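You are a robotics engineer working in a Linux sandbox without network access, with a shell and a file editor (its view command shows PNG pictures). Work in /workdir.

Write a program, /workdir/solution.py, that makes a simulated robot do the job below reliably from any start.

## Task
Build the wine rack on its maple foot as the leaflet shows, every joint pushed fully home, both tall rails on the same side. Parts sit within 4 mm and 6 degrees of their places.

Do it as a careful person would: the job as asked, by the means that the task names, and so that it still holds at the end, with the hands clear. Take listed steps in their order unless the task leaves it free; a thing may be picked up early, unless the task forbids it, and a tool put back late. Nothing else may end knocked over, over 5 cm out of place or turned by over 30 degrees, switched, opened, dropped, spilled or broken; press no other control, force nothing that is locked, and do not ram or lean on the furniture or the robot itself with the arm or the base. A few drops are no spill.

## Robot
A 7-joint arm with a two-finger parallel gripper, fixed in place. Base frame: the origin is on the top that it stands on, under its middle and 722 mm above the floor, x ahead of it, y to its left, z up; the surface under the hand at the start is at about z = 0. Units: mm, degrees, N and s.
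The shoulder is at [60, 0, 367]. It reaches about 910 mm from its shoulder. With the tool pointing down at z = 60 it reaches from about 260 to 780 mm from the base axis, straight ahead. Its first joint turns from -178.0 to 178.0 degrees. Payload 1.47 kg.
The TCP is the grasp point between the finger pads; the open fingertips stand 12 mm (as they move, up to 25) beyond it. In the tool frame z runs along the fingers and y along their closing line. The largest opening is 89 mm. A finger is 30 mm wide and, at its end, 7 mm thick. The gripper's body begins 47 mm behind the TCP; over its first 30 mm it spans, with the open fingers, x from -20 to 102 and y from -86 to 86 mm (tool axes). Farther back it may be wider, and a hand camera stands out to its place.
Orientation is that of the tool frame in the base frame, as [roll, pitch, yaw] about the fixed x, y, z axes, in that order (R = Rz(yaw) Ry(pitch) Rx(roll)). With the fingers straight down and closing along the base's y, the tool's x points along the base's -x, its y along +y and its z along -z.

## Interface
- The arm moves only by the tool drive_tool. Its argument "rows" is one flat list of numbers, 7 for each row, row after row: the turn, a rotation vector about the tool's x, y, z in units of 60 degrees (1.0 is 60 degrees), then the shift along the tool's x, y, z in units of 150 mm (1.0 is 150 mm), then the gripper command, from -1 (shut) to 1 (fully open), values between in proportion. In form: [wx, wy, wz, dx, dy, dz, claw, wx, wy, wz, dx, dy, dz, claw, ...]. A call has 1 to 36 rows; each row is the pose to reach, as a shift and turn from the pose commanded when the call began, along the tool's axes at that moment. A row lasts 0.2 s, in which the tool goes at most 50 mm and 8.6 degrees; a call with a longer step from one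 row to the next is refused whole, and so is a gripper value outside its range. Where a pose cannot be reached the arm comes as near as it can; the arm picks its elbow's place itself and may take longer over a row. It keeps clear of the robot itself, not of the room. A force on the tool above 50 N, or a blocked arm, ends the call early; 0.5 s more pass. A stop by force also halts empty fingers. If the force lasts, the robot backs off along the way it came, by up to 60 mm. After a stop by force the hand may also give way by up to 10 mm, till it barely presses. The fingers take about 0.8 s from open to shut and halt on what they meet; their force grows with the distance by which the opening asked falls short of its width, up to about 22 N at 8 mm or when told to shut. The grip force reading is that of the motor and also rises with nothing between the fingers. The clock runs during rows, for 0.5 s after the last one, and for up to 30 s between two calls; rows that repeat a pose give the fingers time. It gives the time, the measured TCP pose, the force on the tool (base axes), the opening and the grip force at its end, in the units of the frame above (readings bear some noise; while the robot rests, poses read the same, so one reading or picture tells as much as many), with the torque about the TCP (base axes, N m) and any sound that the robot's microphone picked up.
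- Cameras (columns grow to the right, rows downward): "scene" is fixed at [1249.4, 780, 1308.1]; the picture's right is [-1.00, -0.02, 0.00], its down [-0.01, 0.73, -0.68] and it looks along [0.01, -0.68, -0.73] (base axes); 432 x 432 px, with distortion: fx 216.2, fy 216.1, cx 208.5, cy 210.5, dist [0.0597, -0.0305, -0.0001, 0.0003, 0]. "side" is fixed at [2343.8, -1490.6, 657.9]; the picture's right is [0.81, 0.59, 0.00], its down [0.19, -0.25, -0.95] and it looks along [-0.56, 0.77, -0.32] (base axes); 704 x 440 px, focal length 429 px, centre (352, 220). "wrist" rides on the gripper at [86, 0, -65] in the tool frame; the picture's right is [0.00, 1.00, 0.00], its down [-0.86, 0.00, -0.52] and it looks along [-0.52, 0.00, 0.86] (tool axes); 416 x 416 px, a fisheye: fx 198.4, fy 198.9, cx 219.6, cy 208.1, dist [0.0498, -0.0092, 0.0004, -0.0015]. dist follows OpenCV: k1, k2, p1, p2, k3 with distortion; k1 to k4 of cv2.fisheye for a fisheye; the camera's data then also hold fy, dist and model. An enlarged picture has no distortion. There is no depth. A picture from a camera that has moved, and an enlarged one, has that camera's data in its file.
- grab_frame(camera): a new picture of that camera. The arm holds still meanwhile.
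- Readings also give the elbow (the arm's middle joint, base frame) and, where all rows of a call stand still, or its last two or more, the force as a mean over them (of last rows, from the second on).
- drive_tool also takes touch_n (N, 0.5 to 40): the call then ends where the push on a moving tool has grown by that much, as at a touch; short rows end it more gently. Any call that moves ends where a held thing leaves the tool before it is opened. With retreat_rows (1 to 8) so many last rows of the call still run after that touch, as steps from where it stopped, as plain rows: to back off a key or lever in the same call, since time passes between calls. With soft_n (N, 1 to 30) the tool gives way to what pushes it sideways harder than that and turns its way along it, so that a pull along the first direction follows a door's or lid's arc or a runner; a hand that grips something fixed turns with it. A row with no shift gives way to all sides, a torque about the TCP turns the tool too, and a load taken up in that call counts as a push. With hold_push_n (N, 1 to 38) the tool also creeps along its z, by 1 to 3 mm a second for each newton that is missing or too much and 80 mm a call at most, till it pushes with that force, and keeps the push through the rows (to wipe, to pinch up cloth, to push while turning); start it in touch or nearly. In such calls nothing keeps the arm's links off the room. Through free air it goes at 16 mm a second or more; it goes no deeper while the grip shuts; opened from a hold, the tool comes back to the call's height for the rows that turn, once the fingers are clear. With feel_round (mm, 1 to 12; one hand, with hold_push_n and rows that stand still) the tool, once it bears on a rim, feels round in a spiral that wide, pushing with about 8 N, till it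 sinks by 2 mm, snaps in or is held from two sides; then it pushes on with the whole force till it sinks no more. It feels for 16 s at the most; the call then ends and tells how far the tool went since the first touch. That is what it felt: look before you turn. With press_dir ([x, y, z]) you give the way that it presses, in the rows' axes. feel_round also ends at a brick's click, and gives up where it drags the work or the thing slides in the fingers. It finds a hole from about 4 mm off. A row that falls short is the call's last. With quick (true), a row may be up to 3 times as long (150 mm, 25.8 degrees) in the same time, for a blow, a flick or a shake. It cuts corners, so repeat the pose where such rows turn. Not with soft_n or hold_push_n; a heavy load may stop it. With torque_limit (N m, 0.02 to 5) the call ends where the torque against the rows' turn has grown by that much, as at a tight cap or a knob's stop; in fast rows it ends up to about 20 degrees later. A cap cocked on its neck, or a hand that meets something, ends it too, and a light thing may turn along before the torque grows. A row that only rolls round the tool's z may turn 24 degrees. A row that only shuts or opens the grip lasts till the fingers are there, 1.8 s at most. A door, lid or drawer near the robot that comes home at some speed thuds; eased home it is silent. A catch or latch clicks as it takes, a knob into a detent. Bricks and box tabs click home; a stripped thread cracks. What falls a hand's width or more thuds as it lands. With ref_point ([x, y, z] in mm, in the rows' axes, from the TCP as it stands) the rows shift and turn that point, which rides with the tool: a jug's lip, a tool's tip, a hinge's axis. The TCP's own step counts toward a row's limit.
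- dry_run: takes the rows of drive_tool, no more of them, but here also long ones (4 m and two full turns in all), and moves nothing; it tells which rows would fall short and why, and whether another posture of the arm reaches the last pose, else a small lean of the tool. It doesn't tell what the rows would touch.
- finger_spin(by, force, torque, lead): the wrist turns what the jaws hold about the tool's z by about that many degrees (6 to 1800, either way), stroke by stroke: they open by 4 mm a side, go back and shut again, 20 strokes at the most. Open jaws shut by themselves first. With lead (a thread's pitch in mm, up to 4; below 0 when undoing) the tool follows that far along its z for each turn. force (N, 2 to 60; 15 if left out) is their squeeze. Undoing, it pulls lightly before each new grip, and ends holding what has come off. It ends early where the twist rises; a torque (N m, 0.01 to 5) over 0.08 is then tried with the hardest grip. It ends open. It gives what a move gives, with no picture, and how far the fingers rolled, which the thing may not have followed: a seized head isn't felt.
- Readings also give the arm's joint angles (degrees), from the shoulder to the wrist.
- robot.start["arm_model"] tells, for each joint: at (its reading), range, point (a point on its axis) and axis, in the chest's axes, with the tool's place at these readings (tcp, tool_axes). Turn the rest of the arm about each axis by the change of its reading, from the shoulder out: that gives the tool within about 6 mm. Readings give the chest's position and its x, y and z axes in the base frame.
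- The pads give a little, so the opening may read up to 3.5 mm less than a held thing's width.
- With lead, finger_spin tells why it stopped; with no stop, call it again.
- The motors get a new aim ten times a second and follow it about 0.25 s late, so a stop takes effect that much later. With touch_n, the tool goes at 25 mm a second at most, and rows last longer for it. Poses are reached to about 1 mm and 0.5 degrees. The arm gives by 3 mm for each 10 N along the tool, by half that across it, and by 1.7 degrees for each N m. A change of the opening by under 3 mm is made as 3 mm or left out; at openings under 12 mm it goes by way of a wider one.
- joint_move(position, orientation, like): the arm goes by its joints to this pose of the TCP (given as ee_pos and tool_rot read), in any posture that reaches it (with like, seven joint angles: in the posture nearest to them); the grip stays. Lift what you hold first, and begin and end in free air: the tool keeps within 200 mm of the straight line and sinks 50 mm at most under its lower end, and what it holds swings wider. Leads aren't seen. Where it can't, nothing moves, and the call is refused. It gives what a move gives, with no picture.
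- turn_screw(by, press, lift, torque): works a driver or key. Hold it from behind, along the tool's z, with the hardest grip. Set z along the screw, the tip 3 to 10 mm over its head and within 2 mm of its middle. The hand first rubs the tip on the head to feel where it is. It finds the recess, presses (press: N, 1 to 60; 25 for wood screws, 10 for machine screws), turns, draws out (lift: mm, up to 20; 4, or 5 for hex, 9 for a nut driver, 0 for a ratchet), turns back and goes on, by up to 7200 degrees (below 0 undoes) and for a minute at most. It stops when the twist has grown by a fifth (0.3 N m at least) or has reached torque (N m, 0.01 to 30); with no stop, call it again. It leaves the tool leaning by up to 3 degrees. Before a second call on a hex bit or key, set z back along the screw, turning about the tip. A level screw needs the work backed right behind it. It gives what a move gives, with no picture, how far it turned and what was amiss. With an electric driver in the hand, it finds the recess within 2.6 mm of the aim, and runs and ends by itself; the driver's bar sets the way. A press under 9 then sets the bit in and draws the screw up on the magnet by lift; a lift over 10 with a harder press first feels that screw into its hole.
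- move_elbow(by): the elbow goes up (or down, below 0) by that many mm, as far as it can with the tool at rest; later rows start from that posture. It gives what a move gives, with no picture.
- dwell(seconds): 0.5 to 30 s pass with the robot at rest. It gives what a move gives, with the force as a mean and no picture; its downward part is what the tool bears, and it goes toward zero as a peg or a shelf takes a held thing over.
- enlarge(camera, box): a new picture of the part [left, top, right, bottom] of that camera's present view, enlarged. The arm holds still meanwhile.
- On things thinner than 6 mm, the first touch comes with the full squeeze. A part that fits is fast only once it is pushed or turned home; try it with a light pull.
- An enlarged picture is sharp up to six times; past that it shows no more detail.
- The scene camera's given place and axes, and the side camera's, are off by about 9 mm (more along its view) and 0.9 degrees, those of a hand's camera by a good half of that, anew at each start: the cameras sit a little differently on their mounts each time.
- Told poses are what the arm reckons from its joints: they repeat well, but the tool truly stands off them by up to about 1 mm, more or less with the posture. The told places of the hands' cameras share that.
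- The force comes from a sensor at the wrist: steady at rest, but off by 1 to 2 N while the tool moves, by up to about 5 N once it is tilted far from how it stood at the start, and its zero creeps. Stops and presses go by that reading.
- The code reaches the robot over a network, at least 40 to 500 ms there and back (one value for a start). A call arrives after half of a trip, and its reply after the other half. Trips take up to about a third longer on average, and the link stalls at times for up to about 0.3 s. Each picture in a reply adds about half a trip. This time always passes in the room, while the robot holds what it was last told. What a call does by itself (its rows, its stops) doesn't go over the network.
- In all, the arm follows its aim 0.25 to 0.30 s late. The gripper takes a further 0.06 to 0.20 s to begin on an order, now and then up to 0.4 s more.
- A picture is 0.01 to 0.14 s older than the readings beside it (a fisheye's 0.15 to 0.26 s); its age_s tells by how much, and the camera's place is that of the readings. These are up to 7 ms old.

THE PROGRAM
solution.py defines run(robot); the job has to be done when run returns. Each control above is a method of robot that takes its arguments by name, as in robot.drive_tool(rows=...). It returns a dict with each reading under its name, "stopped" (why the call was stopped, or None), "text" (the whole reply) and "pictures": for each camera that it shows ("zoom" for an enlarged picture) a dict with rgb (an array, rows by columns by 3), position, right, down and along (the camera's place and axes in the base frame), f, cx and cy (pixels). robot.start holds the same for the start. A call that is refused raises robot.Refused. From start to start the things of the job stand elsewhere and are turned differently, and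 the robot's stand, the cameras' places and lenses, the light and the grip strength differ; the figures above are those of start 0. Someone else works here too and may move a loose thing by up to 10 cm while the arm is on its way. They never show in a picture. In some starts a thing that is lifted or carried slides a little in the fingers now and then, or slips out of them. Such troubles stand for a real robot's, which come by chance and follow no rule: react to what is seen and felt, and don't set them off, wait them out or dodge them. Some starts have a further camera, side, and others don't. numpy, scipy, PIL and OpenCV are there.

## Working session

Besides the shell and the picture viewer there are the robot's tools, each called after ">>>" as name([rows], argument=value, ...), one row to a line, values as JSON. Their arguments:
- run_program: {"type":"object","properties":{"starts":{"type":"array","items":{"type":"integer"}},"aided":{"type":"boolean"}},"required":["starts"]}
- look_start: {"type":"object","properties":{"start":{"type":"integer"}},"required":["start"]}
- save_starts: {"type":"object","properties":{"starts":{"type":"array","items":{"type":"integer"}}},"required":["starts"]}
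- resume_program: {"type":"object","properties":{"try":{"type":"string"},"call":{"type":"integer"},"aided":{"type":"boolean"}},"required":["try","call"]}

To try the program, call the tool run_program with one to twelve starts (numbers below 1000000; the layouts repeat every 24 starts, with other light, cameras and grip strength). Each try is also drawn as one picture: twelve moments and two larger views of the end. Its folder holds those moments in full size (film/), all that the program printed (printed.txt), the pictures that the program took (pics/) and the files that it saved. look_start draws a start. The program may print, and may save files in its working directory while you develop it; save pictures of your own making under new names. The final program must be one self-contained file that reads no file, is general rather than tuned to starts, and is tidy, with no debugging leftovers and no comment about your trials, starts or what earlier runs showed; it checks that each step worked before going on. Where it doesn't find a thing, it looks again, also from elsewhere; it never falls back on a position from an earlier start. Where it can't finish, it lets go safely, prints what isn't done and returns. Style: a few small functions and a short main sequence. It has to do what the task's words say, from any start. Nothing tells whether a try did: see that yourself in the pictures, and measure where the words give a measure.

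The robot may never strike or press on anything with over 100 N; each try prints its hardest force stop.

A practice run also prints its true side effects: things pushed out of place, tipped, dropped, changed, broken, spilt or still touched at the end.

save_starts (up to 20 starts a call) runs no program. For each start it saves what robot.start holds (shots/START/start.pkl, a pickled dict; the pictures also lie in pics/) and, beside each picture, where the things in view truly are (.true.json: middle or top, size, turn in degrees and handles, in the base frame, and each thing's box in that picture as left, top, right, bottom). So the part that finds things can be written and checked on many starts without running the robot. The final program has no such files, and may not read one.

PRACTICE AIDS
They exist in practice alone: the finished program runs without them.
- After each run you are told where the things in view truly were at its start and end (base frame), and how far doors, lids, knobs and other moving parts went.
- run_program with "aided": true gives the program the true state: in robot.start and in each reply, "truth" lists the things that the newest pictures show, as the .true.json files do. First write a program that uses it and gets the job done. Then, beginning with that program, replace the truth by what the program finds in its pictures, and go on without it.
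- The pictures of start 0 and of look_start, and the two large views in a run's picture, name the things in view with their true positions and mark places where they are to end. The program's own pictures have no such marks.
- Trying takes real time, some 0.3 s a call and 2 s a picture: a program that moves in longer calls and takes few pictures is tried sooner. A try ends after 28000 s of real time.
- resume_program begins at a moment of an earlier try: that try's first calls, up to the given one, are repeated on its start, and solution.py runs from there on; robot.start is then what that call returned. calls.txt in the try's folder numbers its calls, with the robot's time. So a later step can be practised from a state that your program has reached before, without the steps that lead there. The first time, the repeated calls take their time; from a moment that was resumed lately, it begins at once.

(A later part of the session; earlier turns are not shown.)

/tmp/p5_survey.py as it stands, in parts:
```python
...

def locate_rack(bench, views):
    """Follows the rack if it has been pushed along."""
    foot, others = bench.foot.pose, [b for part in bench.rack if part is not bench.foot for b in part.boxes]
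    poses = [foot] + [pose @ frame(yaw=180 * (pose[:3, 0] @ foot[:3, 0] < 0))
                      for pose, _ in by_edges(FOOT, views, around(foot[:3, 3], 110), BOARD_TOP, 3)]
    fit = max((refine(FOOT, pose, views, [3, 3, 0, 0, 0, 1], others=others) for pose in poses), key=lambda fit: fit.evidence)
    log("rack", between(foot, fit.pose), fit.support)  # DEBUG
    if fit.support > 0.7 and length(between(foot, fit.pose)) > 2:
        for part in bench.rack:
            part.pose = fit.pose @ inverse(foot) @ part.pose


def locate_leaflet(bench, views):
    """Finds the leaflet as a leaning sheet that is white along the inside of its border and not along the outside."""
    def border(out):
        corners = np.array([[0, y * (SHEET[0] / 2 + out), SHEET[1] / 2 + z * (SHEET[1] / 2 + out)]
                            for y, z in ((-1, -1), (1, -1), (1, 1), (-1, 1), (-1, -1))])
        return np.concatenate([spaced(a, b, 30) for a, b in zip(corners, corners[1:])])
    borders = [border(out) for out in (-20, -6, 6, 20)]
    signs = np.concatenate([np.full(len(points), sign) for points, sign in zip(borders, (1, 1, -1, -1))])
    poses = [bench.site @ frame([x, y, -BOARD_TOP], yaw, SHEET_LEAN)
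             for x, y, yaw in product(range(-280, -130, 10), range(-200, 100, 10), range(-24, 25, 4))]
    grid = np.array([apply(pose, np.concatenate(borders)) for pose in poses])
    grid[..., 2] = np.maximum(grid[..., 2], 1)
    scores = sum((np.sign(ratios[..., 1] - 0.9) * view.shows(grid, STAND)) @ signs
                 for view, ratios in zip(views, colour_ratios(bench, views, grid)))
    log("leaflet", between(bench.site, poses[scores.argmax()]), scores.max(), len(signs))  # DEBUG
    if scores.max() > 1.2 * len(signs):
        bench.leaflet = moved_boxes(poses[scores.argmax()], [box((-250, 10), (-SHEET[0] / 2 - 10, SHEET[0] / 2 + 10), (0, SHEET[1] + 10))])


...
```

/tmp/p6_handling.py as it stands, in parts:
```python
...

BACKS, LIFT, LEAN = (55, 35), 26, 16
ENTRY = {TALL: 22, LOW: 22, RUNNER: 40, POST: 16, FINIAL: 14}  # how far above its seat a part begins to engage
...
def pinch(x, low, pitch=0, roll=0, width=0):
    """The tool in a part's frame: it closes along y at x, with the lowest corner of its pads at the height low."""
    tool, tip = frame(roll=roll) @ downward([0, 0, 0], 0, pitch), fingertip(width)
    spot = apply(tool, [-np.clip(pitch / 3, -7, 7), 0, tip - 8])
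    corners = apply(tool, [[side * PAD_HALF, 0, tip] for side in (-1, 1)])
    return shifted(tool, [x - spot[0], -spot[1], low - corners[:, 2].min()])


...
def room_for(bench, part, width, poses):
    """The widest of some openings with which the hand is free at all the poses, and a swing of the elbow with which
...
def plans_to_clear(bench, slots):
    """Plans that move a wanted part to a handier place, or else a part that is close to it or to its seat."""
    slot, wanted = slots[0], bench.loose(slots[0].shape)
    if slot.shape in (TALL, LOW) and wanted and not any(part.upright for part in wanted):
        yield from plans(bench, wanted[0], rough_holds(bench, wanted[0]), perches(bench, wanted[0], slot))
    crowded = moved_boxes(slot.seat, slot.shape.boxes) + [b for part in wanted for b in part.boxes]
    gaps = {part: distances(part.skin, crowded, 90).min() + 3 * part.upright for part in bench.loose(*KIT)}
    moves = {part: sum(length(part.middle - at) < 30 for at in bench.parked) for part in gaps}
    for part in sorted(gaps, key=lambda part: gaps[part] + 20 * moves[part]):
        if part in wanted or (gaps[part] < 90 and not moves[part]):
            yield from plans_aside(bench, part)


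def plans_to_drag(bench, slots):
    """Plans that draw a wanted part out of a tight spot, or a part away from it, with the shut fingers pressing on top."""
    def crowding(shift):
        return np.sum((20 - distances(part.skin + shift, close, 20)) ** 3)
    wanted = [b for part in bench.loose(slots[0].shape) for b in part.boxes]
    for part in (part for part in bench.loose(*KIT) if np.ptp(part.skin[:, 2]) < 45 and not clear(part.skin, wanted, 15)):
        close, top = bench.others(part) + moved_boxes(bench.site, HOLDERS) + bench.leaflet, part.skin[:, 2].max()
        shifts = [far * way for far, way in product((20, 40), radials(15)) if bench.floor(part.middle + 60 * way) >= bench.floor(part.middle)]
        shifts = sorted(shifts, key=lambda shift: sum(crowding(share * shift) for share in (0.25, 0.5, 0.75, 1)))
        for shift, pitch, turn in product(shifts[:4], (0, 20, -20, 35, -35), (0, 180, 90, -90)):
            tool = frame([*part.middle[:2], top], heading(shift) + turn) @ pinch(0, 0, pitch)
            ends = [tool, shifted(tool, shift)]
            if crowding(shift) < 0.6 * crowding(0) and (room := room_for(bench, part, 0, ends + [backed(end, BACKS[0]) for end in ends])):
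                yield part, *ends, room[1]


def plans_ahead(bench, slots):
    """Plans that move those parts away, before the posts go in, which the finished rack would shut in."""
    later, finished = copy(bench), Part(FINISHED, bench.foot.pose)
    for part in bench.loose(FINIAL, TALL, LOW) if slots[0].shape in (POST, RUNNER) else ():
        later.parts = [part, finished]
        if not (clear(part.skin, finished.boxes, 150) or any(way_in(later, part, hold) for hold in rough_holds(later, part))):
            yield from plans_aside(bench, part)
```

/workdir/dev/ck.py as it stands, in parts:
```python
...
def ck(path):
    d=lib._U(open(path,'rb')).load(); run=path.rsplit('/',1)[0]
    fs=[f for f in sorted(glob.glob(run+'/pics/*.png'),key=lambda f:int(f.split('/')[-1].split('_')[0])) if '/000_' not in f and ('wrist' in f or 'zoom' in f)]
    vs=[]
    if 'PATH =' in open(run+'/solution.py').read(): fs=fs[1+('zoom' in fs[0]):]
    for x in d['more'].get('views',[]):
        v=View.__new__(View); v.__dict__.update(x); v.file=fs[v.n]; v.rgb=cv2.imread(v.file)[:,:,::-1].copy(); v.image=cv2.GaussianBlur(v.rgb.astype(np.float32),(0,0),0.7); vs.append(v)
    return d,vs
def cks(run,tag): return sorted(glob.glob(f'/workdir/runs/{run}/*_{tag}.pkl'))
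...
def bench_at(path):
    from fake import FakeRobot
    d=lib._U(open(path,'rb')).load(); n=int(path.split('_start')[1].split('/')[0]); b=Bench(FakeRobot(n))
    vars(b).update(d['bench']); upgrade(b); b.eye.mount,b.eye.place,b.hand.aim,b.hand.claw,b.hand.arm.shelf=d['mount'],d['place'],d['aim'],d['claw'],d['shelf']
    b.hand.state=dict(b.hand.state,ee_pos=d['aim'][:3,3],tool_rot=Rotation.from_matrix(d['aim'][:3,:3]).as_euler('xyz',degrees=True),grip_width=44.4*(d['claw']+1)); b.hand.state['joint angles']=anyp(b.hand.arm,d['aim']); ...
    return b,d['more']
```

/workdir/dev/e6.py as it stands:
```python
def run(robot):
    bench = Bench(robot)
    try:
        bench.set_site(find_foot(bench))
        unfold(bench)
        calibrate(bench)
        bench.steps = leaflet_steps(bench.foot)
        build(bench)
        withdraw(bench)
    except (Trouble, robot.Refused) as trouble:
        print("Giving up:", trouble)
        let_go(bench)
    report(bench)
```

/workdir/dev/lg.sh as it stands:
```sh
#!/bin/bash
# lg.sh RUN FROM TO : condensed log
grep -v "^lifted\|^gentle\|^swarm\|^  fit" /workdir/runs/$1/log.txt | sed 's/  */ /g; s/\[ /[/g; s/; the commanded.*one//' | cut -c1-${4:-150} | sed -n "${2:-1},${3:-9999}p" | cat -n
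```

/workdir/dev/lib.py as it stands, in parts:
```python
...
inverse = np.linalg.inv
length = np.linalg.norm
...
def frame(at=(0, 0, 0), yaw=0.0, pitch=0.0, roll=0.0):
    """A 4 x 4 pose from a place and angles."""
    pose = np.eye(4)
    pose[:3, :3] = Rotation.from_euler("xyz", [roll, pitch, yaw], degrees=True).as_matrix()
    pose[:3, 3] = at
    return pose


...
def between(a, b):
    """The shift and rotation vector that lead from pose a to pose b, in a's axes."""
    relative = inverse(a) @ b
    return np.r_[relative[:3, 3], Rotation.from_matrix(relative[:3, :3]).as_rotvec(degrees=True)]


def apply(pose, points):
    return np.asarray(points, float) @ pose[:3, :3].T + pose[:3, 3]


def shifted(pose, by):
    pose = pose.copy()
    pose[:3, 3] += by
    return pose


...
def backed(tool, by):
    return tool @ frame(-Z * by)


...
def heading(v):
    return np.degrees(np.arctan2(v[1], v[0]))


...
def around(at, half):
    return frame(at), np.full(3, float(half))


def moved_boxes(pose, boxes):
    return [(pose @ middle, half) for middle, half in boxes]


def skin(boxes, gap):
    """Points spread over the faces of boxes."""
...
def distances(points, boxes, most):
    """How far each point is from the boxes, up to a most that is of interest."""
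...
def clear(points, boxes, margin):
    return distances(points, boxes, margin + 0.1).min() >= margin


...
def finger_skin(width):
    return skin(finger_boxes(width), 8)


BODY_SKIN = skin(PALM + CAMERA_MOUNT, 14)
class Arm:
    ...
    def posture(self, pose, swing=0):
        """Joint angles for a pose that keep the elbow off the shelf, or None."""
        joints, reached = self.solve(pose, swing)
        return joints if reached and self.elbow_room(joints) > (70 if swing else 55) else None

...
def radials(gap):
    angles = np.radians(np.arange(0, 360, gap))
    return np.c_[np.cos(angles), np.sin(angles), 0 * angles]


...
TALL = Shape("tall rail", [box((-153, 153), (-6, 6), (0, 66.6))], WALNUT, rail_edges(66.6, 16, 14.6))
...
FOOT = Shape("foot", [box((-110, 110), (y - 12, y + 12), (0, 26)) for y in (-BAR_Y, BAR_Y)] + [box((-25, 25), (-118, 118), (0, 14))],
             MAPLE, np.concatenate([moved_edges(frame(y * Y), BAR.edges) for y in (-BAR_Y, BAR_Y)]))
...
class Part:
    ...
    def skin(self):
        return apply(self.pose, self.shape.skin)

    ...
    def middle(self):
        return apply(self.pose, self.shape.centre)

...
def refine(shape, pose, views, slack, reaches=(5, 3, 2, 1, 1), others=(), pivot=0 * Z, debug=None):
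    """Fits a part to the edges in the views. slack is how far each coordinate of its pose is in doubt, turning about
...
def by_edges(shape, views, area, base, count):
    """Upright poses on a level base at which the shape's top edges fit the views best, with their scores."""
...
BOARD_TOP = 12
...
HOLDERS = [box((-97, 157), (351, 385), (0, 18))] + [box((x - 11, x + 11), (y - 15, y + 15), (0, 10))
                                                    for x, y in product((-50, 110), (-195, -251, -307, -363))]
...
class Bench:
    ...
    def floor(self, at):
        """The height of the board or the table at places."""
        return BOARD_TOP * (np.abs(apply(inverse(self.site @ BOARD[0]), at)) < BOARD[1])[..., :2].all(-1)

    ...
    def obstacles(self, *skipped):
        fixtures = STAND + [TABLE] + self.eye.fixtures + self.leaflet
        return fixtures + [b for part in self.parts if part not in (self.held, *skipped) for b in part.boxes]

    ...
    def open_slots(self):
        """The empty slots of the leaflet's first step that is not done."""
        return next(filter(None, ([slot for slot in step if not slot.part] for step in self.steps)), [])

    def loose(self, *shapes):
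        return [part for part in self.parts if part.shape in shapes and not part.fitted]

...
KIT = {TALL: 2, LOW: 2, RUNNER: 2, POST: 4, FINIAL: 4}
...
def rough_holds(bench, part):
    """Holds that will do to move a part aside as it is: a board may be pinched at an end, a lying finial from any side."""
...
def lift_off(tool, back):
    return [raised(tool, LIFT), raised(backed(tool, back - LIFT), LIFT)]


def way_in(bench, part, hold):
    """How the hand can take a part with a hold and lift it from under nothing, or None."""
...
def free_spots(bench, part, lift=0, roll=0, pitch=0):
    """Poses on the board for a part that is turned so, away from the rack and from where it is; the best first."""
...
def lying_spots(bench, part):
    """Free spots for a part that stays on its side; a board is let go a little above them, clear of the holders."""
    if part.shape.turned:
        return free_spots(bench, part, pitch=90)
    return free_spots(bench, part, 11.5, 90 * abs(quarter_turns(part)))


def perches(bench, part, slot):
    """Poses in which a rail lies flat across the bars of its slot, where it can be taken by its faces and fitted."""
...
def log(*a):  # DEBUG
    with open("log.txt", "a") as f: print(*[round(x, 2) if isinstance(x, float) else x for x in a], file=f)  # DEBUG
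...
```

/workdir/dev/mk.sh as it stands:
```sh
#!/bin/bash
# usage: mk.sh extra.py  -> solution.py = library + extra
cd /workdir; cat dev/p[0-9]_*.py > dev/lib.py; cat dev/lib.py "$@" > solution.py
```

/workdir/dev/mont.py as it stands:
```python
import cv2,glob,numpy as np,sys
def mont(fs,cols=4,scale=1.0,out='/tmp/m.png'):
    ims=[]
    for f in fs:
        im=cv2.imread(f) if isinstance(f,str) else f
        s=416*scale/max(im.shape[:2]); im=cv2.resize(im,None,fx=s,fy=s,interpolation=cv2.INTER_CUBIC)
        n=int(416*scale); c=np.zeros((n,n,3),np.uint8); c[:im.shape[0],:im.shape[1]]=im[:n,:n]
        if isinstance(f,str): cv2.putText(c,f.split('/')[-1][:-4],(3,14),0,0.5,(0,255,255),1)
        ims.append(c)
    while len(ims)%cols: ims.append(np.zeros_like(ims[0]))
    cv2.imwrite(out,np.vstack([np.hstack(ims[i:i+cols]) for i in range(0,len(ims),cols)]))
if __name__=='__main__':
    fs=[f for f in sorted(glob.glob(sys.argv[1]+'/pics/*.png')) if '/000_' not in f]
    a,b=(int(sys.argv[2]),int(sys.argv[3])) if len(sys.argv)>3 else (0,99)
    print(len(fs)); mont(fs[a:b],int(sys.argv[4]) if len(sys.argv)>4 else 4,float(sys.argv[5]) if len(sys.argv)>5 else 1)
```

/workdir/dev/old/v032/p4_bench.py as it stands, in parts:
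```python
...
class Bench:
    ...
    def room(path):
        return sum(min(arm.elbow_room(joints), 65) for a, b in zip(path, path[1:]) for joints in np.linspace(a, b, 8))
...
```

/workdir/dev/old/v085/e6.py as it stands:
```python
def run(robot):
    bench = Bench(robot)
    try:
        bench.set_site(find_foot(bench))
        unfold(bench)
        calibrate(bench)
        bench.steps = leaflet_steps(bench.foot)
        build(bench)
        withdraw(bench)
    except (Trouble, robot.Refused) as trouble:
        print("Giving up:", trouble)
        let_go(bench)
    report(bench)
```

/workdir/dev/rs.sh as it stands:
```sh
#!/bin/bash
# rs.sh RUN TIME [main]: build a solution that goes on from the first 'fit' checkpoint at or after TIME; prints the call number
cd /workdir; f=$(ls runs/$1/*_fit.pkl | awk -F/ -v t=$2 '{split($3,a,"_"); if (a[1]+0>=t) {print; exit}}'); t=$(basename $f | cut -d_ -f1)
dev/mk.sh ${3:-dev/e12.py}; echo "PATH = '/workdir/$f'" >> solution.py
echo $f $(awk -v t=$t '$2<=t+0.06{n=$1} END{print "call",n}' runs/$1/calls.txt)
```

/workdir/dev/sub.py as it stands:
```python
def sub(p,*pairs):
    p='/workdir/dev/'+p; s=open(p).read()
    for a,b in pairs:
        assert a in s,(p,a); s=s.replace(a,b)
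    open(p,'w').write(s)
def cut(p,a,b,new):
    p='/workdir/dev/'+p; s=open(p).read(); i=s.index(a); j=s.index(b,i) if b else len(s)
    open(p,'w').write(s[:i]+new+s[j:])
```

```bash
cd /workdir; dev/lg.sh 085_start3009 88 150 130 | grep -v "seen finial\|leaflet"; cat dev/t36.py; cat dev/ck.py
```

```text
     1	down 0.07 [0.32 -0.22 -0.16 0.1 0.02 -0.01] [-0.4 -0.2 0.1] 24.1 stopped in row 2: 
     2	pushed 0.07 [0.1 -0.3 -0.5]
     3	verify [-0.33 0.03 0.24 -0. -0.04 -0.05] 0.92 [0.92 0.55 0.4 0.28 0.32]
     4	===== tall rail [30. -307. 33.] True [0.56 -1.8 -58. 23.36 9.3 177.44] 28 55 0 28 55 0 424.2
     5	inspect tall rail [-0.89 -0.53 -0.33 0.02 -0.22 -0.05] 0.9
     6	gripped 12.0 28.4 [-1.5 5.1 0.8]
     7	TROUBLE 449.7 [45. -261. 186.] the arm was stopped on its way: the held thing left the tool
     8	rack [-0.28 -0.12 0. -0. -0. -0.08] 0.94
    14	seen low rail [30.38 -362.43 -1.45 -0.01 -0.01 0.08] [375.2 -752.62 10.55] 0.85
    15	seen tall rail [47.8 -276.05 16. 89.45 0.2 0.11] [392.71 -666.27 28. ] 0.9
    16	----- low rail [30. -362. 22.] True [-44.81 -5.03 -54.54 -16.07 31.78 -4.61] 26 55 0 32 55 0 486.9
    17	inspect low rail [0.9 -0.15 0.24 0.01 -0.09 -0.16] 0.89
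    18	gripped 12.9 27.4 [-2.3 12.9 3.9]
    19	set down [-1.63 0.05 2.32 -0.02 0. 0.03] [0. -1. -0.9]
    20	inspect low rail [1.14 0.59 -0.01 0.04 -0.15 0.19] 0.81
    21	TROUBLE 549.7 [-44. -223. 99.] no tall rail is to be had
    22	rack [-0.63 -0.04 -0.26 -0. -0.06 -0.06] 0.91
    28	seen tall rail [47.72 -276.04 15.79 89.57 0.13 0.19] [392.62 -666.26 27.79] 0.93
    29	seen low rail [28.71 -222.1 -1.52 0.01 0.01 0.08] [373.67 -612.3 10.48] 0.87
    30	TROUBLE 599.9 [10. 391. 220.] no tall rail is to be had
    31	rack [-0.68 0.03 -0.26 -0. -0.06 -0.07] 0.92
    37	seen tall rail [47.35 -275.84 15.71 89.65 0.13 0.19] [392.25 -666.05 27.71] 0.93
    38	seen low rail [28.43 -221.99 -1.82 0.01 0.02 0.11] [373.39 -612.19 10.18] 0.88
    39	TROUBLE 663.3 [10. 392. 220.] no tall rail is to be had
    40	rack [-0.39 -0.6 -0.26 -0. -0.06 -0.04] 0.92
    46	seen tall rail [47.93 -276.46 15.07 89.73 0.09 0.22] [392.84 -666.68 27.07] 0.95
    47	seen low rail [28.77 -222.65 -2.03 -0.01 0.05 0.1 ] [373.73 -612.85 9.97] 0.91
    48	TROUBLE 731.7 [16. 281. 220.] no tall rail is to be had
    49	rack [-0.32 -0.66 -0.26 -0. -0.06 -0.1 ] 0.93
    55	seen tall rail [47.7 -276.7 15.36 89.84 0.07 0.16] [392.6 -666.92 27.36] 0.95
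    56	seen low rail [28.63 -222.84 -2.05 0.01 0.1 0.06] [373.59 -613.03 9.95] 0.91
    57	TROUBLE 800.6 [16. 282. 220.] no tall rail is to be had
    58	rack [-0.73 -0.27 -0.26 -0. -0.06 -0.06] 0.93
from ck import *
import sys
run,t=sys.argv[1],float(sys.argv[2])
p=[f for f in cks(run,'fit') if float(f.split('/')[-1].split('_')[0])>=t][0]
b,_=bench_at(p)
print(p)
for q in b.parts: print(q.shape.name,q.fitted,q.upright,between(b.site,q.pose).round(1), apply(inverse(b.site),q.middle).round(0))
# top view drawing
im=np.full((900,1100,3),255,np.uint8)
def px(P): L=apply(inverse(b.site),P); return np.c_[550-L[:,1]*1.15,450-L[:,0]*1.15].astype(np.int32)
def draw(boxes,c):
    for m,h in boxes:
        P=apply(m,np.array(list(product((-1,1),repeat=3)))*h); cv2.polylines(im,[cv2.convexHull(px(P))],True,c,1)
draw(b.eye.fixtures,(150,150,150))
for q in b.parts: draw(q.boxes,(0,0,255) if not q.fitted else (0,0,0))
cv2.circle(im,tuple(map(int,px(b.hand.arm.shoulder[None])[0])),5,(255,0,0),-1)
cv2.imwrite('/tmp/a.png',im)
import sys,glob,time; sys.path.insert(0,'/workdir/dev')
from lib import *
import lib, dbg
from mont import mont
lib.log=lambda *a: print(*[round(x, 2) if isinstance(x, float) else x for x in a])
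def anyp(arm,p): return next((j for s in SWINGS if (j:=arm.posture(p,s)) is not None),arm.solve(p,0)[0])
def ck(path):
    d=lib._U(open(path,'rb')).load(); run=path.rsplit('/',1)[0]
    fs=[f for f in sorted(glob.glob(run+'/pics/*.png'),key=lambda f:int(f.split('/')[-1].split('_')[0])) if '/000_' not in f and ('wrist' in f or 'zoom' in f)]
    vs=[]
    if 'PATH =' in open(run+'/solution.py').read(): fs=fs[1+('zoom' in fs[0]):]
    for x in d['more'].get('views',[]):
        v=View.__new__(View); v.__dict__.update(x); v.file=fs[v.n]; v.rgb=cv2.imread(v.file)[:,:,::-1].copy(); v.image=cv2.GaussianBlur(v.rgb.astype(np.float32),(0,0),0.7); vs.append(v)
    return d,vs
def cks(run,tag): return sorted(glob.glob(f'/workdir/runs/{run}/*_{tag}.pkl'))
def overlay(v,items,k=2,others=()):
    im=cv2.resize(np.ascontiguousarray(v.rgb[:,:,::-1]),None,fx=k,fy=k,interpolation=cv2.INTER_CUBIC)
    for sh,p in items:
        pts=apply(p,sh.outline(apply(inverse(p),v.camera[:3,3]),p[2,:3])[0]); pts=pts[v.shows(pts,others)]
        for a in v.project(pts): cv2.circle(im,tuple(int(round(((x+.5)*k-.5)*16)) for x in a),14,(0,255,0),-1,shift=4)
    return im
def bench_at(path):
    from fake import FakeRobot
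    d=lib._U(open(path,'rb')).load(); n=int(path.split('_start')[1].split('/')[0]); b=Bench(FakeRobot(n))
    vars(b).update(d['bench']); upgrade(b); b.eye.mount,b.eye.place,b.hand.aim,b.hand.claw,b.hand.arm.shelf=d['mount'],d['place'],d['aim'],d['claw'],d['shelf']
    b.hand.state=dict(b.hand.state,ee_pos=d['aim'][:3,3],tool_rot=Rotation.from_matrix(d['aim'][:3,:3]).as_euler('xyz',degrees=True),grip_width=44.4*(d['claw']+1)); b.hand.state['joint angles']=anyp(b.hand.arm,d['aim']); b.swings=SWINGS; b.eye.fixtures=moved_boxes(b.site,[BOARD]+HOLDERS); b.leaflet=b.leaflet or moved_boxes(b.site,BEHIND_BOARD)
    return b,d['more']
```

```bash
cd /workdir/dev; export OMP_NUM_THREADS=1 OPENBLAS_NUM_THREADS=1; python -W ignore t36.py 085_start3009 590 | tail -12; cat t47.py
```

```text
post True True [  91.5 -128.3    9.9    0.     0.     0.1] [  91. -128.   85.]
tall rail True True [58.8  1.9  0.2  0.   0.  90. ] [59.  2. 33.]
post True True [ 92.  131.8  10.    0.    0.    0.1] [ 92. 132.  85.]
post True True [ -94.  -128.2    9.7    0.     0.     0.1] [ -94. -128.   85.]
low rail True True [-61.2   2.1   0.2   0.    0.   89.9] [-61.   2.  24.]
post True True [-93.8 132.2   9.9   0.    0.    0.1] [-94. 132.  85.]
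finial False True [159.9 144.1   0.6   0.1  -0.2   0.1] [160. 144.  16.]
finial False True [152.7 231.2   0.4   0.2  -0.1   0.1] [153. 231.  15.]
finial False True [-125.1  288.2   -0.     0.1    0.3    0.1] [-125.  288.   15.]
finial False True [-139.5  410.3  -13.2    0.    -0.1    0.1] [-140.  410.    2.]
tall rail False False [  47.7 -276.    15.8   89.6    0.1    0.2] [  48. -309.   16.]
low rail False True [  28.7 -222.1   -1.5    0.     0.     0.1] [  29. -222.   22.]
from ck import *
p=[f for f in cks(sys.argv[1],'fit') if float(f.split('/')[-1].split('_')[0])>=float(sys.argv[2])][0]
b,_=bench_at(p)
for k in range(4):
    t=time.time(); action,plan=choose(b); part=plan[0]
    print(action.__name__,part.shape.name,apply(inverse(b.site),part.middle).round(),round(time.time()-t,1))
    if action is drag: print(between(b.site,plan[1]).round(),(plan[2]-plan[1])[:3,3]); part.pose=shifted(part.pose,(plan[2]-plan[1])[:3,3])
    elif action is park: part.pose=plan[3].tool@inverse(plan[1].grip); b.parked.append(part.middle)
    else: break
```

View /tmp/a.png

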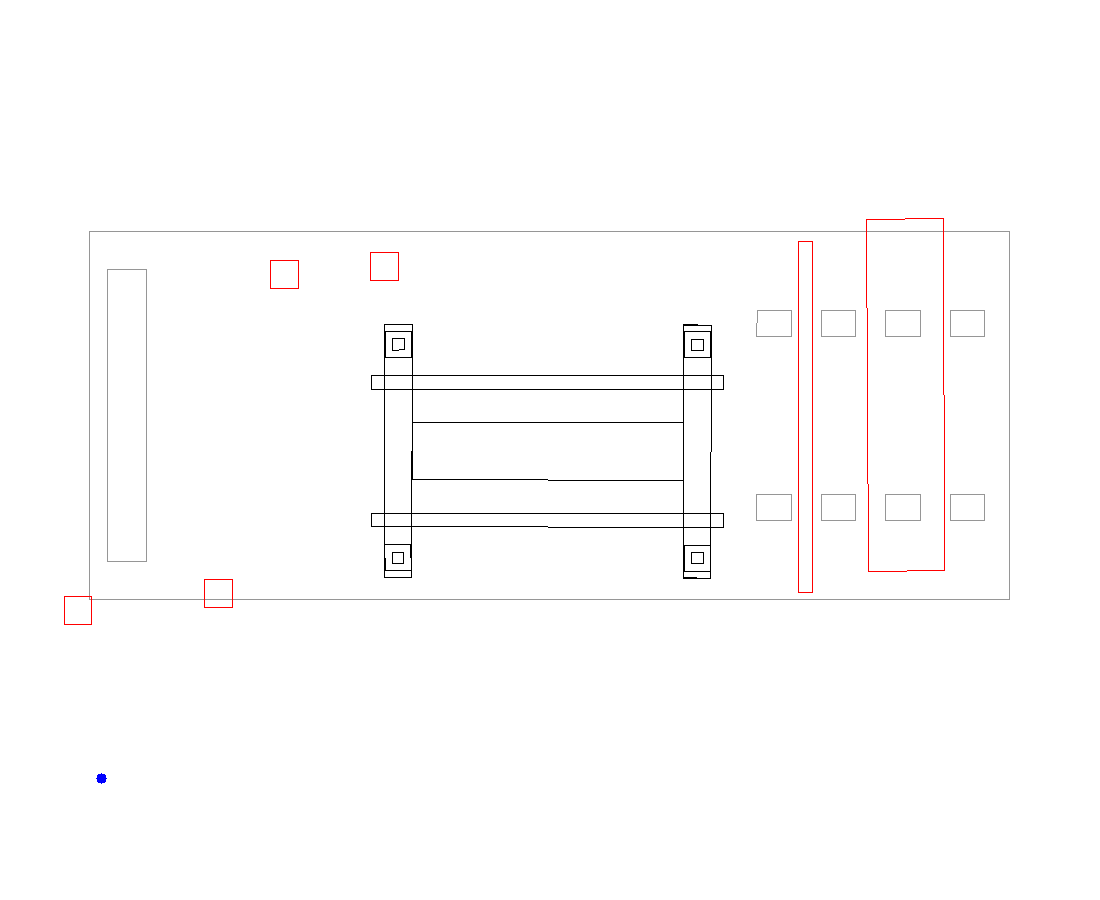

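```bash
cd /workdir/dev; export OMP_NUM_THREADS=1 OPENBLAS_NUM_THREADS=1; cat > t53.py <<'EOF'
from ck import *
p=[f for f in cks(sys.argv[1],'fit') if float(f.split('/')[-1].split('_')[0])>=float(sys.argv[2])][0]
b,_=bench_at(p); slots=[s for s in b.open_slots() if s.shape is TALL]
part=b.loose(TALL)[0]; arm=b.hand.arm
print('perches',len(perches(b,part,slots[0])),'lying',len(lying_spots(b,part)), 'free',len(free_spots(b,part)))
obs=b.obstacles(part)
for h in rough_holds(b,part):
    for tool in h.tools:
        poses=[backed(tool,35),tool,*lift_off(tool,35)]
        print(between(b.site@frame(roll=180),tool).round(), 'fing',round(distances(apply(tool,finger_skin(round(h.width)+6)),obs,20).min(),1),'body',round(distances(apply(tool,BODY_SKIN),obs,50).min(),1),[[int(arm.posture(q,s) is not None) for q in poses] for s in (0,28)], way_in(b,part,h) is not None)
EOF
python -W ignore t53.py 085_start3009 590 | head -30
```

```text
perches 4 lying 0 free 10
[ 90. 309. -31.  -0.   0.  -0.] fing 3.9 body 41.9 [[0, 0, 0, 0], [0, 0, 0, 0]] False
[  6. 309. -31.   0.   1. 180.] fing 13.8 body 41.9 [[0, 0, 0, 0], [0, 0, 0, 0]] False
[  6. 309. -31.  -0.   0.  -0.] fing 13.8 body 41.9 [[0, 0, 0, 0], [0, 0, 0, 0]] False
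[ 90. 309. -31.   0.   1. 180.] fing 3.9 body 41.9 [[0, 0, 0, 0], [0, 0, 0, 0]] False
[ 92. 309. -35.  -0.  15.  -0.] fing 8.2 body 39.1 [[0, 0, 0, 0], [0, 0, 0, 0]] False
[  4. 309. -35. -23.   1. 178.] fing 13.7 body 39.2 [[0, 0, 0, 0], [0, 0, 0, 0]] False
[  8. 309. -35.  -0.  15.  -0.] fing 13.7 body 39.2 [[0, 0, 0, 0], [0, 0, 0, 0]] False
[ 88. 309. -35. -23.   1. 178.] fing 4.0 body 39.1 [[0, 0, 0, 0], [0, 0, 0, 0]] False
[ 88. 309. -35.  -0. -15.  -0.] fing 4.0 body 39.1 [[0, 0, 0, 0], [0, 0, 0, 0]] False
[  8. 309. -35.  24.   1. 178.] fing 13.7 body 39.2 [[0, 0, 0, 0], [0, 0, 0, 0]] False
[  4. 309. -35.  -0. -15.  -0.] fing 13.7 body 39.2 [[0, 0, 0, 0], [0, 0, 0, 0]] False
[ 92. 309. -35.  24.   1. 178.] fing 8.2 body 39.1 [[0, 0, 0, 0], [0, 0, 0, 0]] False
[ 90. 309. -36.  -0.  30.  -0.] fing 9.9 body 34.3 [[0, 0, 0, 0], [0, 0, 0, 0]] False
[  5. 309. -36. -47.   1. 174.] fing 13.6 body 34.3 [[0, 0, 0, 0], [0, 0, 0, 0]] False
[  6. 309. -36.  -0.  30.  -0.] fing 13.6 body 34.4 [[1, 0, 0, 1], [1, 0, 0, 1]] False
[ 89. 309. -36. -47.   1. 174.] fing 6.7 body 34.2 [[0, 0, 0, 0], [0, 0, 0, 0]] False
[ 89. 309. -36.  -0. -30.  -0.] fing 6.7 body 34.2 [[0, 0, 0, 0], [0, 0, 0, 0]] False
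[  6. 309. -36.  47.   1. 174.] fing 13.6 body 29.7 [[1, 0, 0, 1], [1, 0, 0, 1]] False
[  5. 309. -36.  -0. -30.  -0.] fing 13.6 body 20.5 [[0, 0, 0, 0], [0, 0, 0, 0]] False
[ 90. 309. -36.  47.   1. 174.] fing 9.9 body 21.5 [[0, 0, 0, 0], [0, 0, 0, 0]] False
[ 90. 309. -33.  -0.   0.  -0.] fing 5.9 body 43.3 [[0, 0, 0, 0], [0, 0, 0, 0]] False
[  6. 309. -33.   0.   1. 180.] fing 15.8 body 43.4 [[0, 0, 0, 0], [0, 0, 0, 0]] False
[  6. 309. -33.  -0.   0.  -0.] fing 15.8 body 43.4 [[0, 0, 0, 0], [0, 0, 0, 0]] False
[ 90. 309. -33.   0.   1. 180.] fing 5.9 body 43.3 [[0, 0, 0, 0], [0, 0, 0, 0]] False
[ 92. 309. -37.  -0.  15.  -0.] fing 10.1 body 40.5 [[0, 0, 0, 0], [0, 0, 0, 0]] False
[  4. 309. -37. -23.   1. 178.] fing 15.7 body 40.5 [[0, 0, 0, 0], [0, 0, 0, 0]] False
[  8. 309. -37.  -0.  15.  -0.] fing 15.7 body 40.6 [[0, 0, 0, 0], [0, 0, 0, 0]] False
[ 88. 309. -37. -23.   1. 178.] fing 5.9 body 40.5 [[0, 0, 0, 0], [0, 0, 0, 0]] False
[ 88. 309. -37.  -0. -15.  -0.] fing 5.9 body 40.5 [[0, 0, 0, 0], [0, 0, 0, 0]] False
```

```bash
cd /workdir/dev; export OMP_NUM_THREADS=1 OPENBLAS_NUM_THREADS=1; python - <<'EOF'
from sub import sub
s=open('p5_survey.py').read()
a=s.index('def locate_rack'); b=s.index('def locate_leaflet')
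new='''def locate_rack(bench, views):
    """Follows the rack if it has been pushed along. All its parts have a say, as a loose runner looks like a bar of the foot."""
    foot = bench.foot.pose

    def fit(part, at, slack):
        move = at @ inverse(foot)
        others = moved_boxes(move, [b for other in bench.rack if other is not part for b in other.boxes])
        return refine(part.shape, move @ part.pose, views, slack, others=others)
    starts = [foot] + [pose @ frame(yaw=180 * (pose[:3, 0] @ foot[:3, 0] < 0))
                       for pose, _ in by_edges(FOOT, views, around(foot[:3, 3], 110), BOARD_TOP, 5)]
    poses = [fit(bench.foot, pose, [3, 3, 0, 0, 0, 1]).pose for pose in starts]
    supports = [np.mean([fit(part, pose, [1, 1, 0, 0, 0, 0]).support for part in bench.rack]) for pose in poses]
    pose = poses[np.argmax(supports)]
    log("rack", between(foot, pose), np.array(supports))  # DEBUG
    if max(supports) > 0.65 and length(between(foot, pose)) > 2:
        for part in bench.rack:
            part.pose = pose @ inverse(foot) @ part.pose


'''
open('p5_survey.py','w').write(s[:a]+new+s[b:])
EOF
cd ..; dev/mk.sh dev/e6.py; cd dev; cat > t54.py <<'EOF'
from ck import *
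for run,ks in (('085_start3006',(0,1,2,3,4)),('085_start3013',(0,1,2,3,4)),('085_start3009',(1,)),('085_start3016',(1,2,3)),('085_start3012',(1,))):
    fs=cks(run,'survey')
    for k in ks:
        b,_=bench_at(fs[k]); d,vs=ck(fs[k]); t=time.time()
        back=b.site@inverse(b.foot.pose)
        if length(between(b.site,b.foot.pose))>10:
            for p in b.rack: p.pose=back@p.pose
        print(run,fs[k].split('/')[-1],len(b.rack),end=' '); locate_rack(b,vs); print('   ',round(time.time()-t,1),'s')
EOF
python -W ignore t54.py | paste - -
```

```text
085_start3006 0089.9_survey.pkl 1 rack [-0.54 -0.06  0.    0.    0.    0.14] [0.95 0.95 0.7  0.69 0.69 0.64]	    1.2 s
085_start3006 0521.3_survey.pkl 8 rack [-1.78 -0.69  0.11  0.01 -0.02 -0.04] [0.88 0.36 0.88 0.54 0.34 0.34]	    2.9 s
085_start3006 0657.3_survey.pkl 8 rack [-3.1   2.45  0.    0.    0.   -0.33] [0.84 0.39 0.85 0.37 0.34 0.53]	    3.1 s
085_start3006 0760.8_survey.pkl 8 rack [ 2.7   3.11  0.   -0.    0.   -0.84] [0.86 0.37 0.86 0.57 0.37 0.34]	    3.6 s
085_start3006 0887.9_survey.pkl 8 rack [ 3.22  2.46  0.    0.    0.   -0.65] [0.81 0.82 0.35 0.51 0.45 0.42]	    3.8 s
085_start3013 0091.4_survey.pkl 1 rack [-0.04  0.02  0.    0.    0.    0.03] [0.94 0.94 0.57 0.68 0.68 0.68]	    1.6 s
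085_start3013 0495.8_survey.pkl 8 rack [ 0.06  0.1   0.   -0.    0.    0.06] [0.91 0.9  0.37 0.38 0.32 0.32]	    3.8 s
085_start3013 0631.6_survey.pkl 8 rack [-1.87 13.46  0.    0.   -0.    0.2 ] [0.48 0.79 0.42 0.52 0.64 0.4 ]	    4.3 s
085_start3013 0814.8_survey.pkl 9 rack [-1.71 13.43  0.    0.   -0.    0.25] [0.45 0.57 0.32 0.28 0.41 0.56]	    4.3 s
085_start3013 0922.8_survey.pkl 9 rack [-1.33 13.27  0.    0.    0.    0.18] [0.48 0.77 0.38 0.52 0.74 0.42]	    4.6 s
085_start3009 0486.9_survey.pkl 9 rack [-0.28 -0.12  0.   -0.   -0.   -0.08] [0.9  0.89 0.24 0.23 0.26 0.64]	    3.1 s
085_start3016 0739.1_survey.pkl 11 rack [ 0.39  0.59  0.    0.    0.   -0.33] [0.87 0.86 0.23 0.23 0.86 0.54]	    3.5 s
085_start3016 0912.0_survey.pkl 13 rack [-0.22 -0.14 -0.    0.    0.   -0.24] [0.87 0.87 0.25 0.23 0.51 0.23]	    3.7 s
085_start3016 1124.4_survey.pkl 14 rack [ 0.81 -0.13 -0.    0.    0.   -0.26] [0.87 0.87 0.22 0.23 0.22 0.85]	    4.0 s
085_start3012 0582.0_survey.pkl 11 rack [-0.38  0.02  0.    0.    0.    0.01] [0.89 0.88 0.23 0.21 0.24 0.25]	    3.8 s
```

```bash
cd /workdir/dev; export OMP_NUM_THREADS=1 OPENBLAS_NUM_THREADS=1; python - <<'EOF'
s=open('p6_handling.py').read()
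a=s.index('def plans_to_drag'); b=s.index('def plans_ahead')
new='''def awkwardness(bench, part, shift):
    """How close a shifted part is to the things that stand round it, and how far out of easy reach."""
    things, ground = bench.others(part) + moved_boxes(bench.site, HOLDERS) + bench.leaflet, part.skin[:, 2].min()
    standing = [(middle, half) for middle, half in things if middle[2, 3] + np.abs(middle[2, :3]) @ half > ground + 3]
    beyond = max(length((part.middle + shift - bench.hand.arm.shoulder)[:2]) - EASY_REACH, 0)
    return np.sum((20 - distances(part.skin + shift, standing, 20)) ** 3) + 100 * beyond ** 2


def plans_to_drag(bench, slots):
    """Plans that draw a wanted part out of an awkward spot, or a part away from it, with the shut fingers pressing on top."""
    wanted = [b for part in bench.loose(slots[0].shape) for b in part.boxes]
    for part in (part for part in bench.loose(*KIT) if np.ptp(part.skin[:, 2]) < 45 and not clear(part.skin, wanted, 15)):
        shifts = [far * way for far, way in product((20, 40), radials(15)) if bench.floor(part.middle + 60 * way) >= bench.floor(part.middle)]
        shifts.sort(key=lambda shift: sum(awkwardness(bench, part, share * shift) for share in (0.25, 0.5, 0.75, 1)))
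        gains = [shift for shift in shifts[:4] if awkwardness(bench, part, shift) < 0.6 * awkwardness(bench, part, 0 * Z)]
        for shift, pitch, turn in product(gains, (0, 20, -20, 35, -35), (0, 180, 90, -90)):
            tool = frame([*part.middle[:2], part.skin[:, 2].max()], heading(shift) + turn) @ pinch(0, 0, pitch)
            ends = [tool, shifted(tool, shift)]
            if room := room_for(bench, part, 0, ends + [backed(end, BACKS[0]) for end in ends]):
                yield part, *ends, room[1]


'''
s=s[:a]+new+s[b:]
s=s.replace("BACKS, LIFT, LEAN = (55, 35), 26, 16","BACKS, LIFT, LEAN, EASY_REACH = (55, 35), 26, 16, 680")
open('p6_handling.py','w').write(s)
EOF
cd ..; dev/mk.sh dev/e6.py; cd dev; python -W ignore t47.py 085_start3009 590;  python -W ignore t47.py 085_start3009 480
```

```text
drag tall rail [  48. -309.   16.] 13.9
[  48. -310.   51.  157.  -65.   28.] [-28.28  28.28   0.  ]
park tall rail [  20. -281.   16.] 4.9
assemble tall rail [ -1.   2. 154.] 1.7
park low rail [  30. -362.   22.] 8.2
drag tall rail [  48. -309.   16.] 10.9
[  48. -310.   51.  146.  -84.   26.] [-20.    34.64   0.  ]Traceback (most recent call last):
  File "/workdir/dev/t47.py", line 5, in <module>
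    t=time.time(); action,plan=choose(b); part=plan[0]
                               ~~~~~~^^^
  File "/workdir/dev/lib.py", line 1646, in choose
    raise Trouble(f"no {shape.name} is to be had")
lib.Trouble: no tall rail is to be had
```

```bash
cd /workdir/dev; export OMP_NUM_THREADS=1 OPENBLAS_NUM_THREADS=1; python - <<'EOF'
from sub import sub
sub('p6_handling.py',('(gaps[part] < 90 and not moves[part])','(gaps[part] < 90 and moves[part] <= bench.setbacks // 2)'))
EOF
./rs.sh 085_start3009 480
```

```text
runs/085_start3009/0486.9_fit.pkl call 343
```

>>> resume_program(try="085_start3009", call=343)

```text
start 3009: the program ran to its end; ended at 1166 s after 430 calls; force stops 0; side effects: none; picture: runs/086_start3009/film.png
truly, at the start (base frame, mm): tall notched rail middle [375.0, -585.0, 45.0], turned 180.0 degrees; low scalloped rail middle [375.0, -641.0, 35.0], turned 180.0 degrees; notched maple runner middle [375.0, -200.0, 25.0], turned 90.0 degrees; tall notched rail middle [375.0, -697.0, 45.0], turned 180.0 degrees; low scalloped rail middle [375.0, -753.0, 35.0], turned 180.0 degrees; notched maple runner middle [352.0, -155.0, 25.0], turned 90.0 degrees; turned walnut post middle [480.0, -22.0, 89.0], turned 90.0 degrees; red finial middle [505.0, -246.0, 27.0], turned 166.0 degrees; turned walnut post middle [410.0, -22.0, 89.0], turned 90.0 degrees; red finial middle [221.0, -102.0, 27.0], turned 53.0 degrees; turned walnut post middle [340.0, -22.0, 89.0], turned 90.0 degrees; red finial middle [498.0, -159.0, 27.0], turned -89.0 degrees; turned walnut post middle [270.0, -22.0, 89.0], turned 90.0 degrees; red finial middle [207.0, 20.0, 15.0], turned 100.0 degrees
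truly, at the end (base frame, mm): tall notched rail middle [403.0, -389.0, 45.0], turned 90.0 degrees; low scalloped rail middle [283.0, -389.0, 35.0], turned 90.0 degrees; notched maple runner middle [343.0, -519.0, 146.0], turned 90.0 degrees; tall notched rail middle [404.0, -389.0, 166.0], turned -90.0 degrees; low scalloped rail middle [284.0, -389.0, 156.0], turned -90.0 degrees; notched maple runner middle [345.0, -259.0, 146.0], turned 90.0 degrees; turned walnut post middle [436.0, -519.0, 97.0], turned 31.0 degrees; red finial middle [436.0, -519.0, 174.0], turned -163.0 degrees; turned walnut post middle [437.0, -259.0, 97.0], turned 60.0 degrees; red finial middle [251.0, -518.0, 174.0], turned 52.0 degrees; turned walnut post middle [250.0, -519.0, 97.0], turned 14.0 degrees; red finial middle [438.0, -259.0, 174.0], turned -88.0 degrees; turned walnut post middle [251.0, -259.0, 97.0], turned 40.0 degrees; red finial middle [252.0, -258.0, 174.0], turned -135.0 degrees; maple rack foot middle [343.0, -389.0, 25.0], turned 90.0 degrees; wine rack parts board middle [375.0, -390.0, 15.0], turned 90.0 degrees
Trying again: a tall rail is not in the fingers
Trying again: the arm was stopped on its way: the held thing left the tool; the commanded pose is now the measured one
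open: []
```

```bash
cd /workdir; dev/lg.sh 086_start3009 1 110 130 | grep -v "seen finial\|leaflet"
```

```text
     1	rack [-0.35 -0.08 -0. -0. -0. -0.09] [0.9 0.89 0.24 0.26 0.23 0.66]
     7	seen tall rail [47.87 -276.16 15.97 89.38 0.18 0.07] [392.78 -666.38 27.97] 0.89
     8	seen low rail [30.31 -362.42 -1.29 0.01 -0.05 0.06] [375.12 -752.61 10.71] 0.83
     9	----- low rail [30. -362. 22.] True [-44.81 -5.03 -54.54 -16.07 31.78 -4.61] 26 55 0 32 55 0 524.1
    10	inspect low rail [0.98 -0.19 0.26 0.01 -0.07 -0.15] 0.83
    11	gripped 12.9 27.9 [-2.3 13. 3.9]
    12	set down [-1.85 -0.35 2.29 0.13 0.1 -0.05] [-0.1 -1. -1.1]
    13	inspect low rail [1.42 0.67 0.36 0.04 -0.14 0.23] 0.85
    14	----- drag tall rail [48.28 -310. 51.02 145.62 -83.97 25.68] [28.24 -275.38 51.02] 0 578.6
    15	dragged [2.62 -0.75 8. 0.03 0.4 -0.09] [1.2 -0.3 3.8] None
    16	rack [-0.38 -0.11 0. -0. -0. -0.08] [0.89 0.89 0.25 0.65 0.23 0.26]
    22	seen low rail [29.04 -222. -2.09 -0. -0.07 0.31] [374. -612.19 9.91] 0.9
    23	seen tall rail [44.1 -267.53 15.75 90.03 0.13 0.6 ] [389.02 -657.74 27.75] 0.93
    24	----- tall rail [44. -301. 16.] False [-41.33 -20.27 -33.3 -87.75 23.51 -23.51] 83 55 0 83 55 0 641.5
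    25	inspect tall rail [0.23 1.31 -0.05 0.03 -0.29 -0.19] 0.89
    26	gripped 66.1 28.2 [-0.3 -0.1 -0.1]
    27	TROUBLE 686.8 [-12. -301. 88.] a tall rail is not in the fingers
    28	rack [-0.33 -0.07 0. -0. -0. -0.02] [0.91 0.9 0.24 0.66 0.24 0.25]
    34	seen tall rail [43.01 -267.78 15.91 90.09 0.61 0.85] [387.93 -657.99 27.91] 0.92
    35	seen low rail [29.01 -222.14 -1.87 -0. -0.05 0.29] [373.97 -612.33 10.13] 0.9
    36	----- tall rail [44. -301. 16.] False [-41.33 -24.77 -33.3 -87.75 23.51 -23.51] 83 55 0 83 55 0 724.2
    37	inspect tall rail [-0.03 1.24 -0.54 0.02 -0.03 -0.12] 0.9
    38	gripped 66.1 27.8 [-0.1 0.4 0.3]
    39	set down [0.02 0.42 -0.27 -0.22 -0. 0.03] [-0.1 -0.6 -0.3]
    40	inspect tall rail [-0.03 -0.33 -0.32 0.18 -0.12 0.05] 0.9
    41	===== tall rail [-1. 2. 154.] False [-39.81 0. -73.32 46.59 0. -173.87] 28 55 0 28 55 0 780.8
    42	inspect tall rail [0.41 -1.36 1. 0.16 0.21 -0.1 ] 0.79
    43	gripped 12.0 27.9 [0. 0. 2.5]
    44	in hand [2.33 0.33 0.95 0.01 0.02 -0.12] 0.92 [2.25 0.34 1.18 0.01 0.3 -0.13] 0.92 12.0
    45	support runner [-0.67 0.04 0.05 0. 0.03 0.01] 0.94
    46	support runner [0.19 -0. -0.05 -0. 0. -0.05] 0.8
    47	rests -1.52 [-0.33 -1.38 1.18 0.17 0.3 0.02] [0.3 0.4 0.1] stopped in row 2: 
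    48	entered [-0.38 0.92 -0.77 -0.03 -0.42 -0.12] [0.2 -0.2 -1.2] None
    49	down 1.97 [1.32 0.52 -1.52 0.07 -0.02 0.06] [0.1 0. -0.1] 12.0 stopped in row 1: 
    50	pushed 1.87 [0.1 -0.4 -0.1]
    51	verify [0.17 0.8 0.74 -0.13 0.03 0.02] 0.98 [0.98 0.98 0.77 0.66 0.63 0.83 0.35 0.38 0.83 0.29 0.37 0.31 0.33 0.26 0.44 0.41 0.3 ]
    52	===== low rail [29. -222. 22.] True [0.56 0. -38.55 0. 15. -0. ] 28 55 0 28 55 0 839.5
    53	inspect low rail [0.32 -0.02 1.84 0.1 0.2 -0. ] 0.9
    54	gripped 12.0 27.6 [-0.1 -0.2 0.1]
    55	in hand [0.04 0.3 0.23 -0.02 -0. -0.04] 0.85 [0.05 0.3 0.23 -0.01 -0. -0.04] 0.86 12.0
    56	support runner [0.26 -0.5 0.26 0. -0.01 -0.02] 0.92
    57	support runner [-0.29 -0.27 -0.11 -0. -0. -0.01] 0.99
    58	rests -1.14 [-0.44 0.32 1.02 0.13 0.11 0.07] [-0.1 0. -0.4] stopped in row 2: 
    59	entered [0.35 0.21 0.34 -0.29 0. -0.1 ] [-0.1 -0.5 -1.1] None
    60	down 1.06 [-0.37 0.11 -1.2 -0.29 0. -0.1 ] [0.3 0. -0.3] 12.0 stopped in row 1: 
    61	pushed 0.96 [0.1 -0.5 -0.9]
    62	verify [-0.3 -1.33 0.05 -0.08 -0.01 0.16] 0.93 [0.93 0.9 0.33 0.34 0.37 0.37 0.4 0.48 0.42 0.3 0.31 0.31 0.33 0.32 0.61 0.4 0.36]
    63	===== finial [160. 144. 16.] True [-0.54 -0.31 -31.15 5.24 -19.54 29.69] 40 55 0 40 55 0 886.2
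    64	inspect finial [-1.01 0.68 -1.12 0.04 0.05 -0. ] 0.95
    65	gripped 22.7 27.9 [0.1 0.1 0.1]
    66	in hand [-0.05 0.53 0.72 -0. 0. -0. ] 0.96 [0.08 0.51 0.94 -0. 1.08 -0. ] 0.97 22.7
    67	support runner [0.31 0.26 -0.1 0. 0. 0.07] 0.95
    68	down -0.11 [0.06 0.99 0.09 -0.01 0.1 -0.03] [-1.3 0.8 4.3] 22.7 None
    69	pushed -0.21 [-0.6 -0.4 0.6]
    70	verify [-0.25 -0.03 -0.13 0.01 0.18 0. ] 0.96 [0.96 0.29 0.35 0.14 0.15]
    71	===== finial [153. 231. 15.] True [0. 0. -27.5 0. -0. 15. ] 40 55 0 40 55 0 925.9
    72	inspect finial [-0.8 0.15 -0.7 -0.01 0.1 0. ] 0.95
    73	gripped 23.2 27.2 [0.1 -0.2 -0.1]
    74	in hand [-0.02 0.32 -0.09 -0.02 0. 0. ] 0.97 [-0.14 0.33 -0.09 -0.02 0.45 0. ] 0.97 23.2
    75	support runner [0.03 -0.08 -0.04 -0. 0. -0.14] 0.95
    76	down -0.46 [0.46 0.53 0.46 0.18 0.1 -0. ] [-0.9 0.1 4. ] 23.2 None
    77	pushed -0.36 [-0.4 -0.5 1.6]
    78	verify [-0.36 -0.09 0.1 0.09 0.08 0. ] 0.95 [0.95 0.95 0.32 0.24 0.16]
    79	===== finial [-125. 288. 15.] True [-0.54 -0.31 -31.15 5.24 -19.54 29.69] 40 55 0 30 55 0 960.9
    80	inspect finial [0.17 -0.24 -0.38 -0.02 0.03 0. ] 0.94
    81	gripped 23.5 28.5 [-0.1 0.4 -0.3]
    82	in hand [-0.45 0.87 0.67 -0. 0. -0. ] 0.93 [-0.76 0.87 0.61 -0. 0.52 0. ] 0.95 23.5
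    83	support runner [-0.16 0.19 -0.19 -0. -0. -0.13] 0.93
    84	down -0.02 [0.12 0.29 -0.02 -0. 0.1 0. ] [-0.7 0.6 5. ] 23.5 None
    85	pushed -1.22 [-0.4 -0.6 0.5]
    86	verify [0.23 0.03 -0.26 -0.02 0.02 0. ] 0.94 [0.94 0.36 0.42 0.36 0.53]
    87	===== finial [-139. 411. 2.] True [-0.6 -0.16 -31.15 2.62 -19.89 14.85] 40 55 -42 30 55 -28 997.9
    88	inspect finial [-1.12 0.15 0.27 0.02 0.02 -0. ] 0.95
    89	gripped 23.5 27.8 [-0.2 -0.1 0. ]
    90	strayed True [12. 15. -39. 159. 8. 44. -21.] [-11. 12. -19. 159. -2. 43. -14.]
    91	TROUBLE 1033.2 [-115. 257. 129.] the arm was stopped on its way: the held thing left the tool
    92	rack [-0.34 -0.26 0. -0. -0. -0.04] [0.9 0.89 0.22 0.24 0.22 0.5 ]
    95	----- finial [-108. 234. 11.] False [-17.73 0.1 -14.64 -11.99 79.39 -10.05] 46 35 0 46 55 0 1076.8
    96	inspect finial [-0.1 0.01 -0.48 0.71 -0.03 -0. ] 0.95
    97	gripped 23.2 28.1 [-0.1 0.1 -0.1]
    98	set down [0.43 0.12 1.18 -0.03 -0.04 -0.09] [-0.1 0. 0.6]
    99	inspect finial [0.24 -3.17 2.51 -13.92 -0. 0. ] 0.95
   100	===== finial [122. 253. 11.] False [-19.22 0. -28.74 -0. 60. 0. ] 40 55 0 40 55 0 1114.0
   101	inspect finial [-0.07 -0.09 -0.6 0.11 -0.06 -0. ] 0.95
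   102	gripped 23.2 28.6 [-0.1 0. 0.1]
   103	in hand [-1.27 0.31 -0.16 0.02 0. 0. ] 0.97 [1.18 0.29 1.88 0. -11.37 0. ] 0.97 23.2
   104	support runner [-0.11 -1.09 -0.07 0. -0. 0.27] 0.95
   105	down -1.2 [-1.23 0.14 0.27 -0.04 0.2 -0.07] [0.4 -1.1 1. ] 23.2 stopped in row 15:
   106	pushed -1.7 [0.7 -1.1 0. ]
   107	verify [-0.04 0.12 0.13 -0.02 0.02 0. ] 0.95 [0.95 0.95 0.38 0.14 0.14]
```

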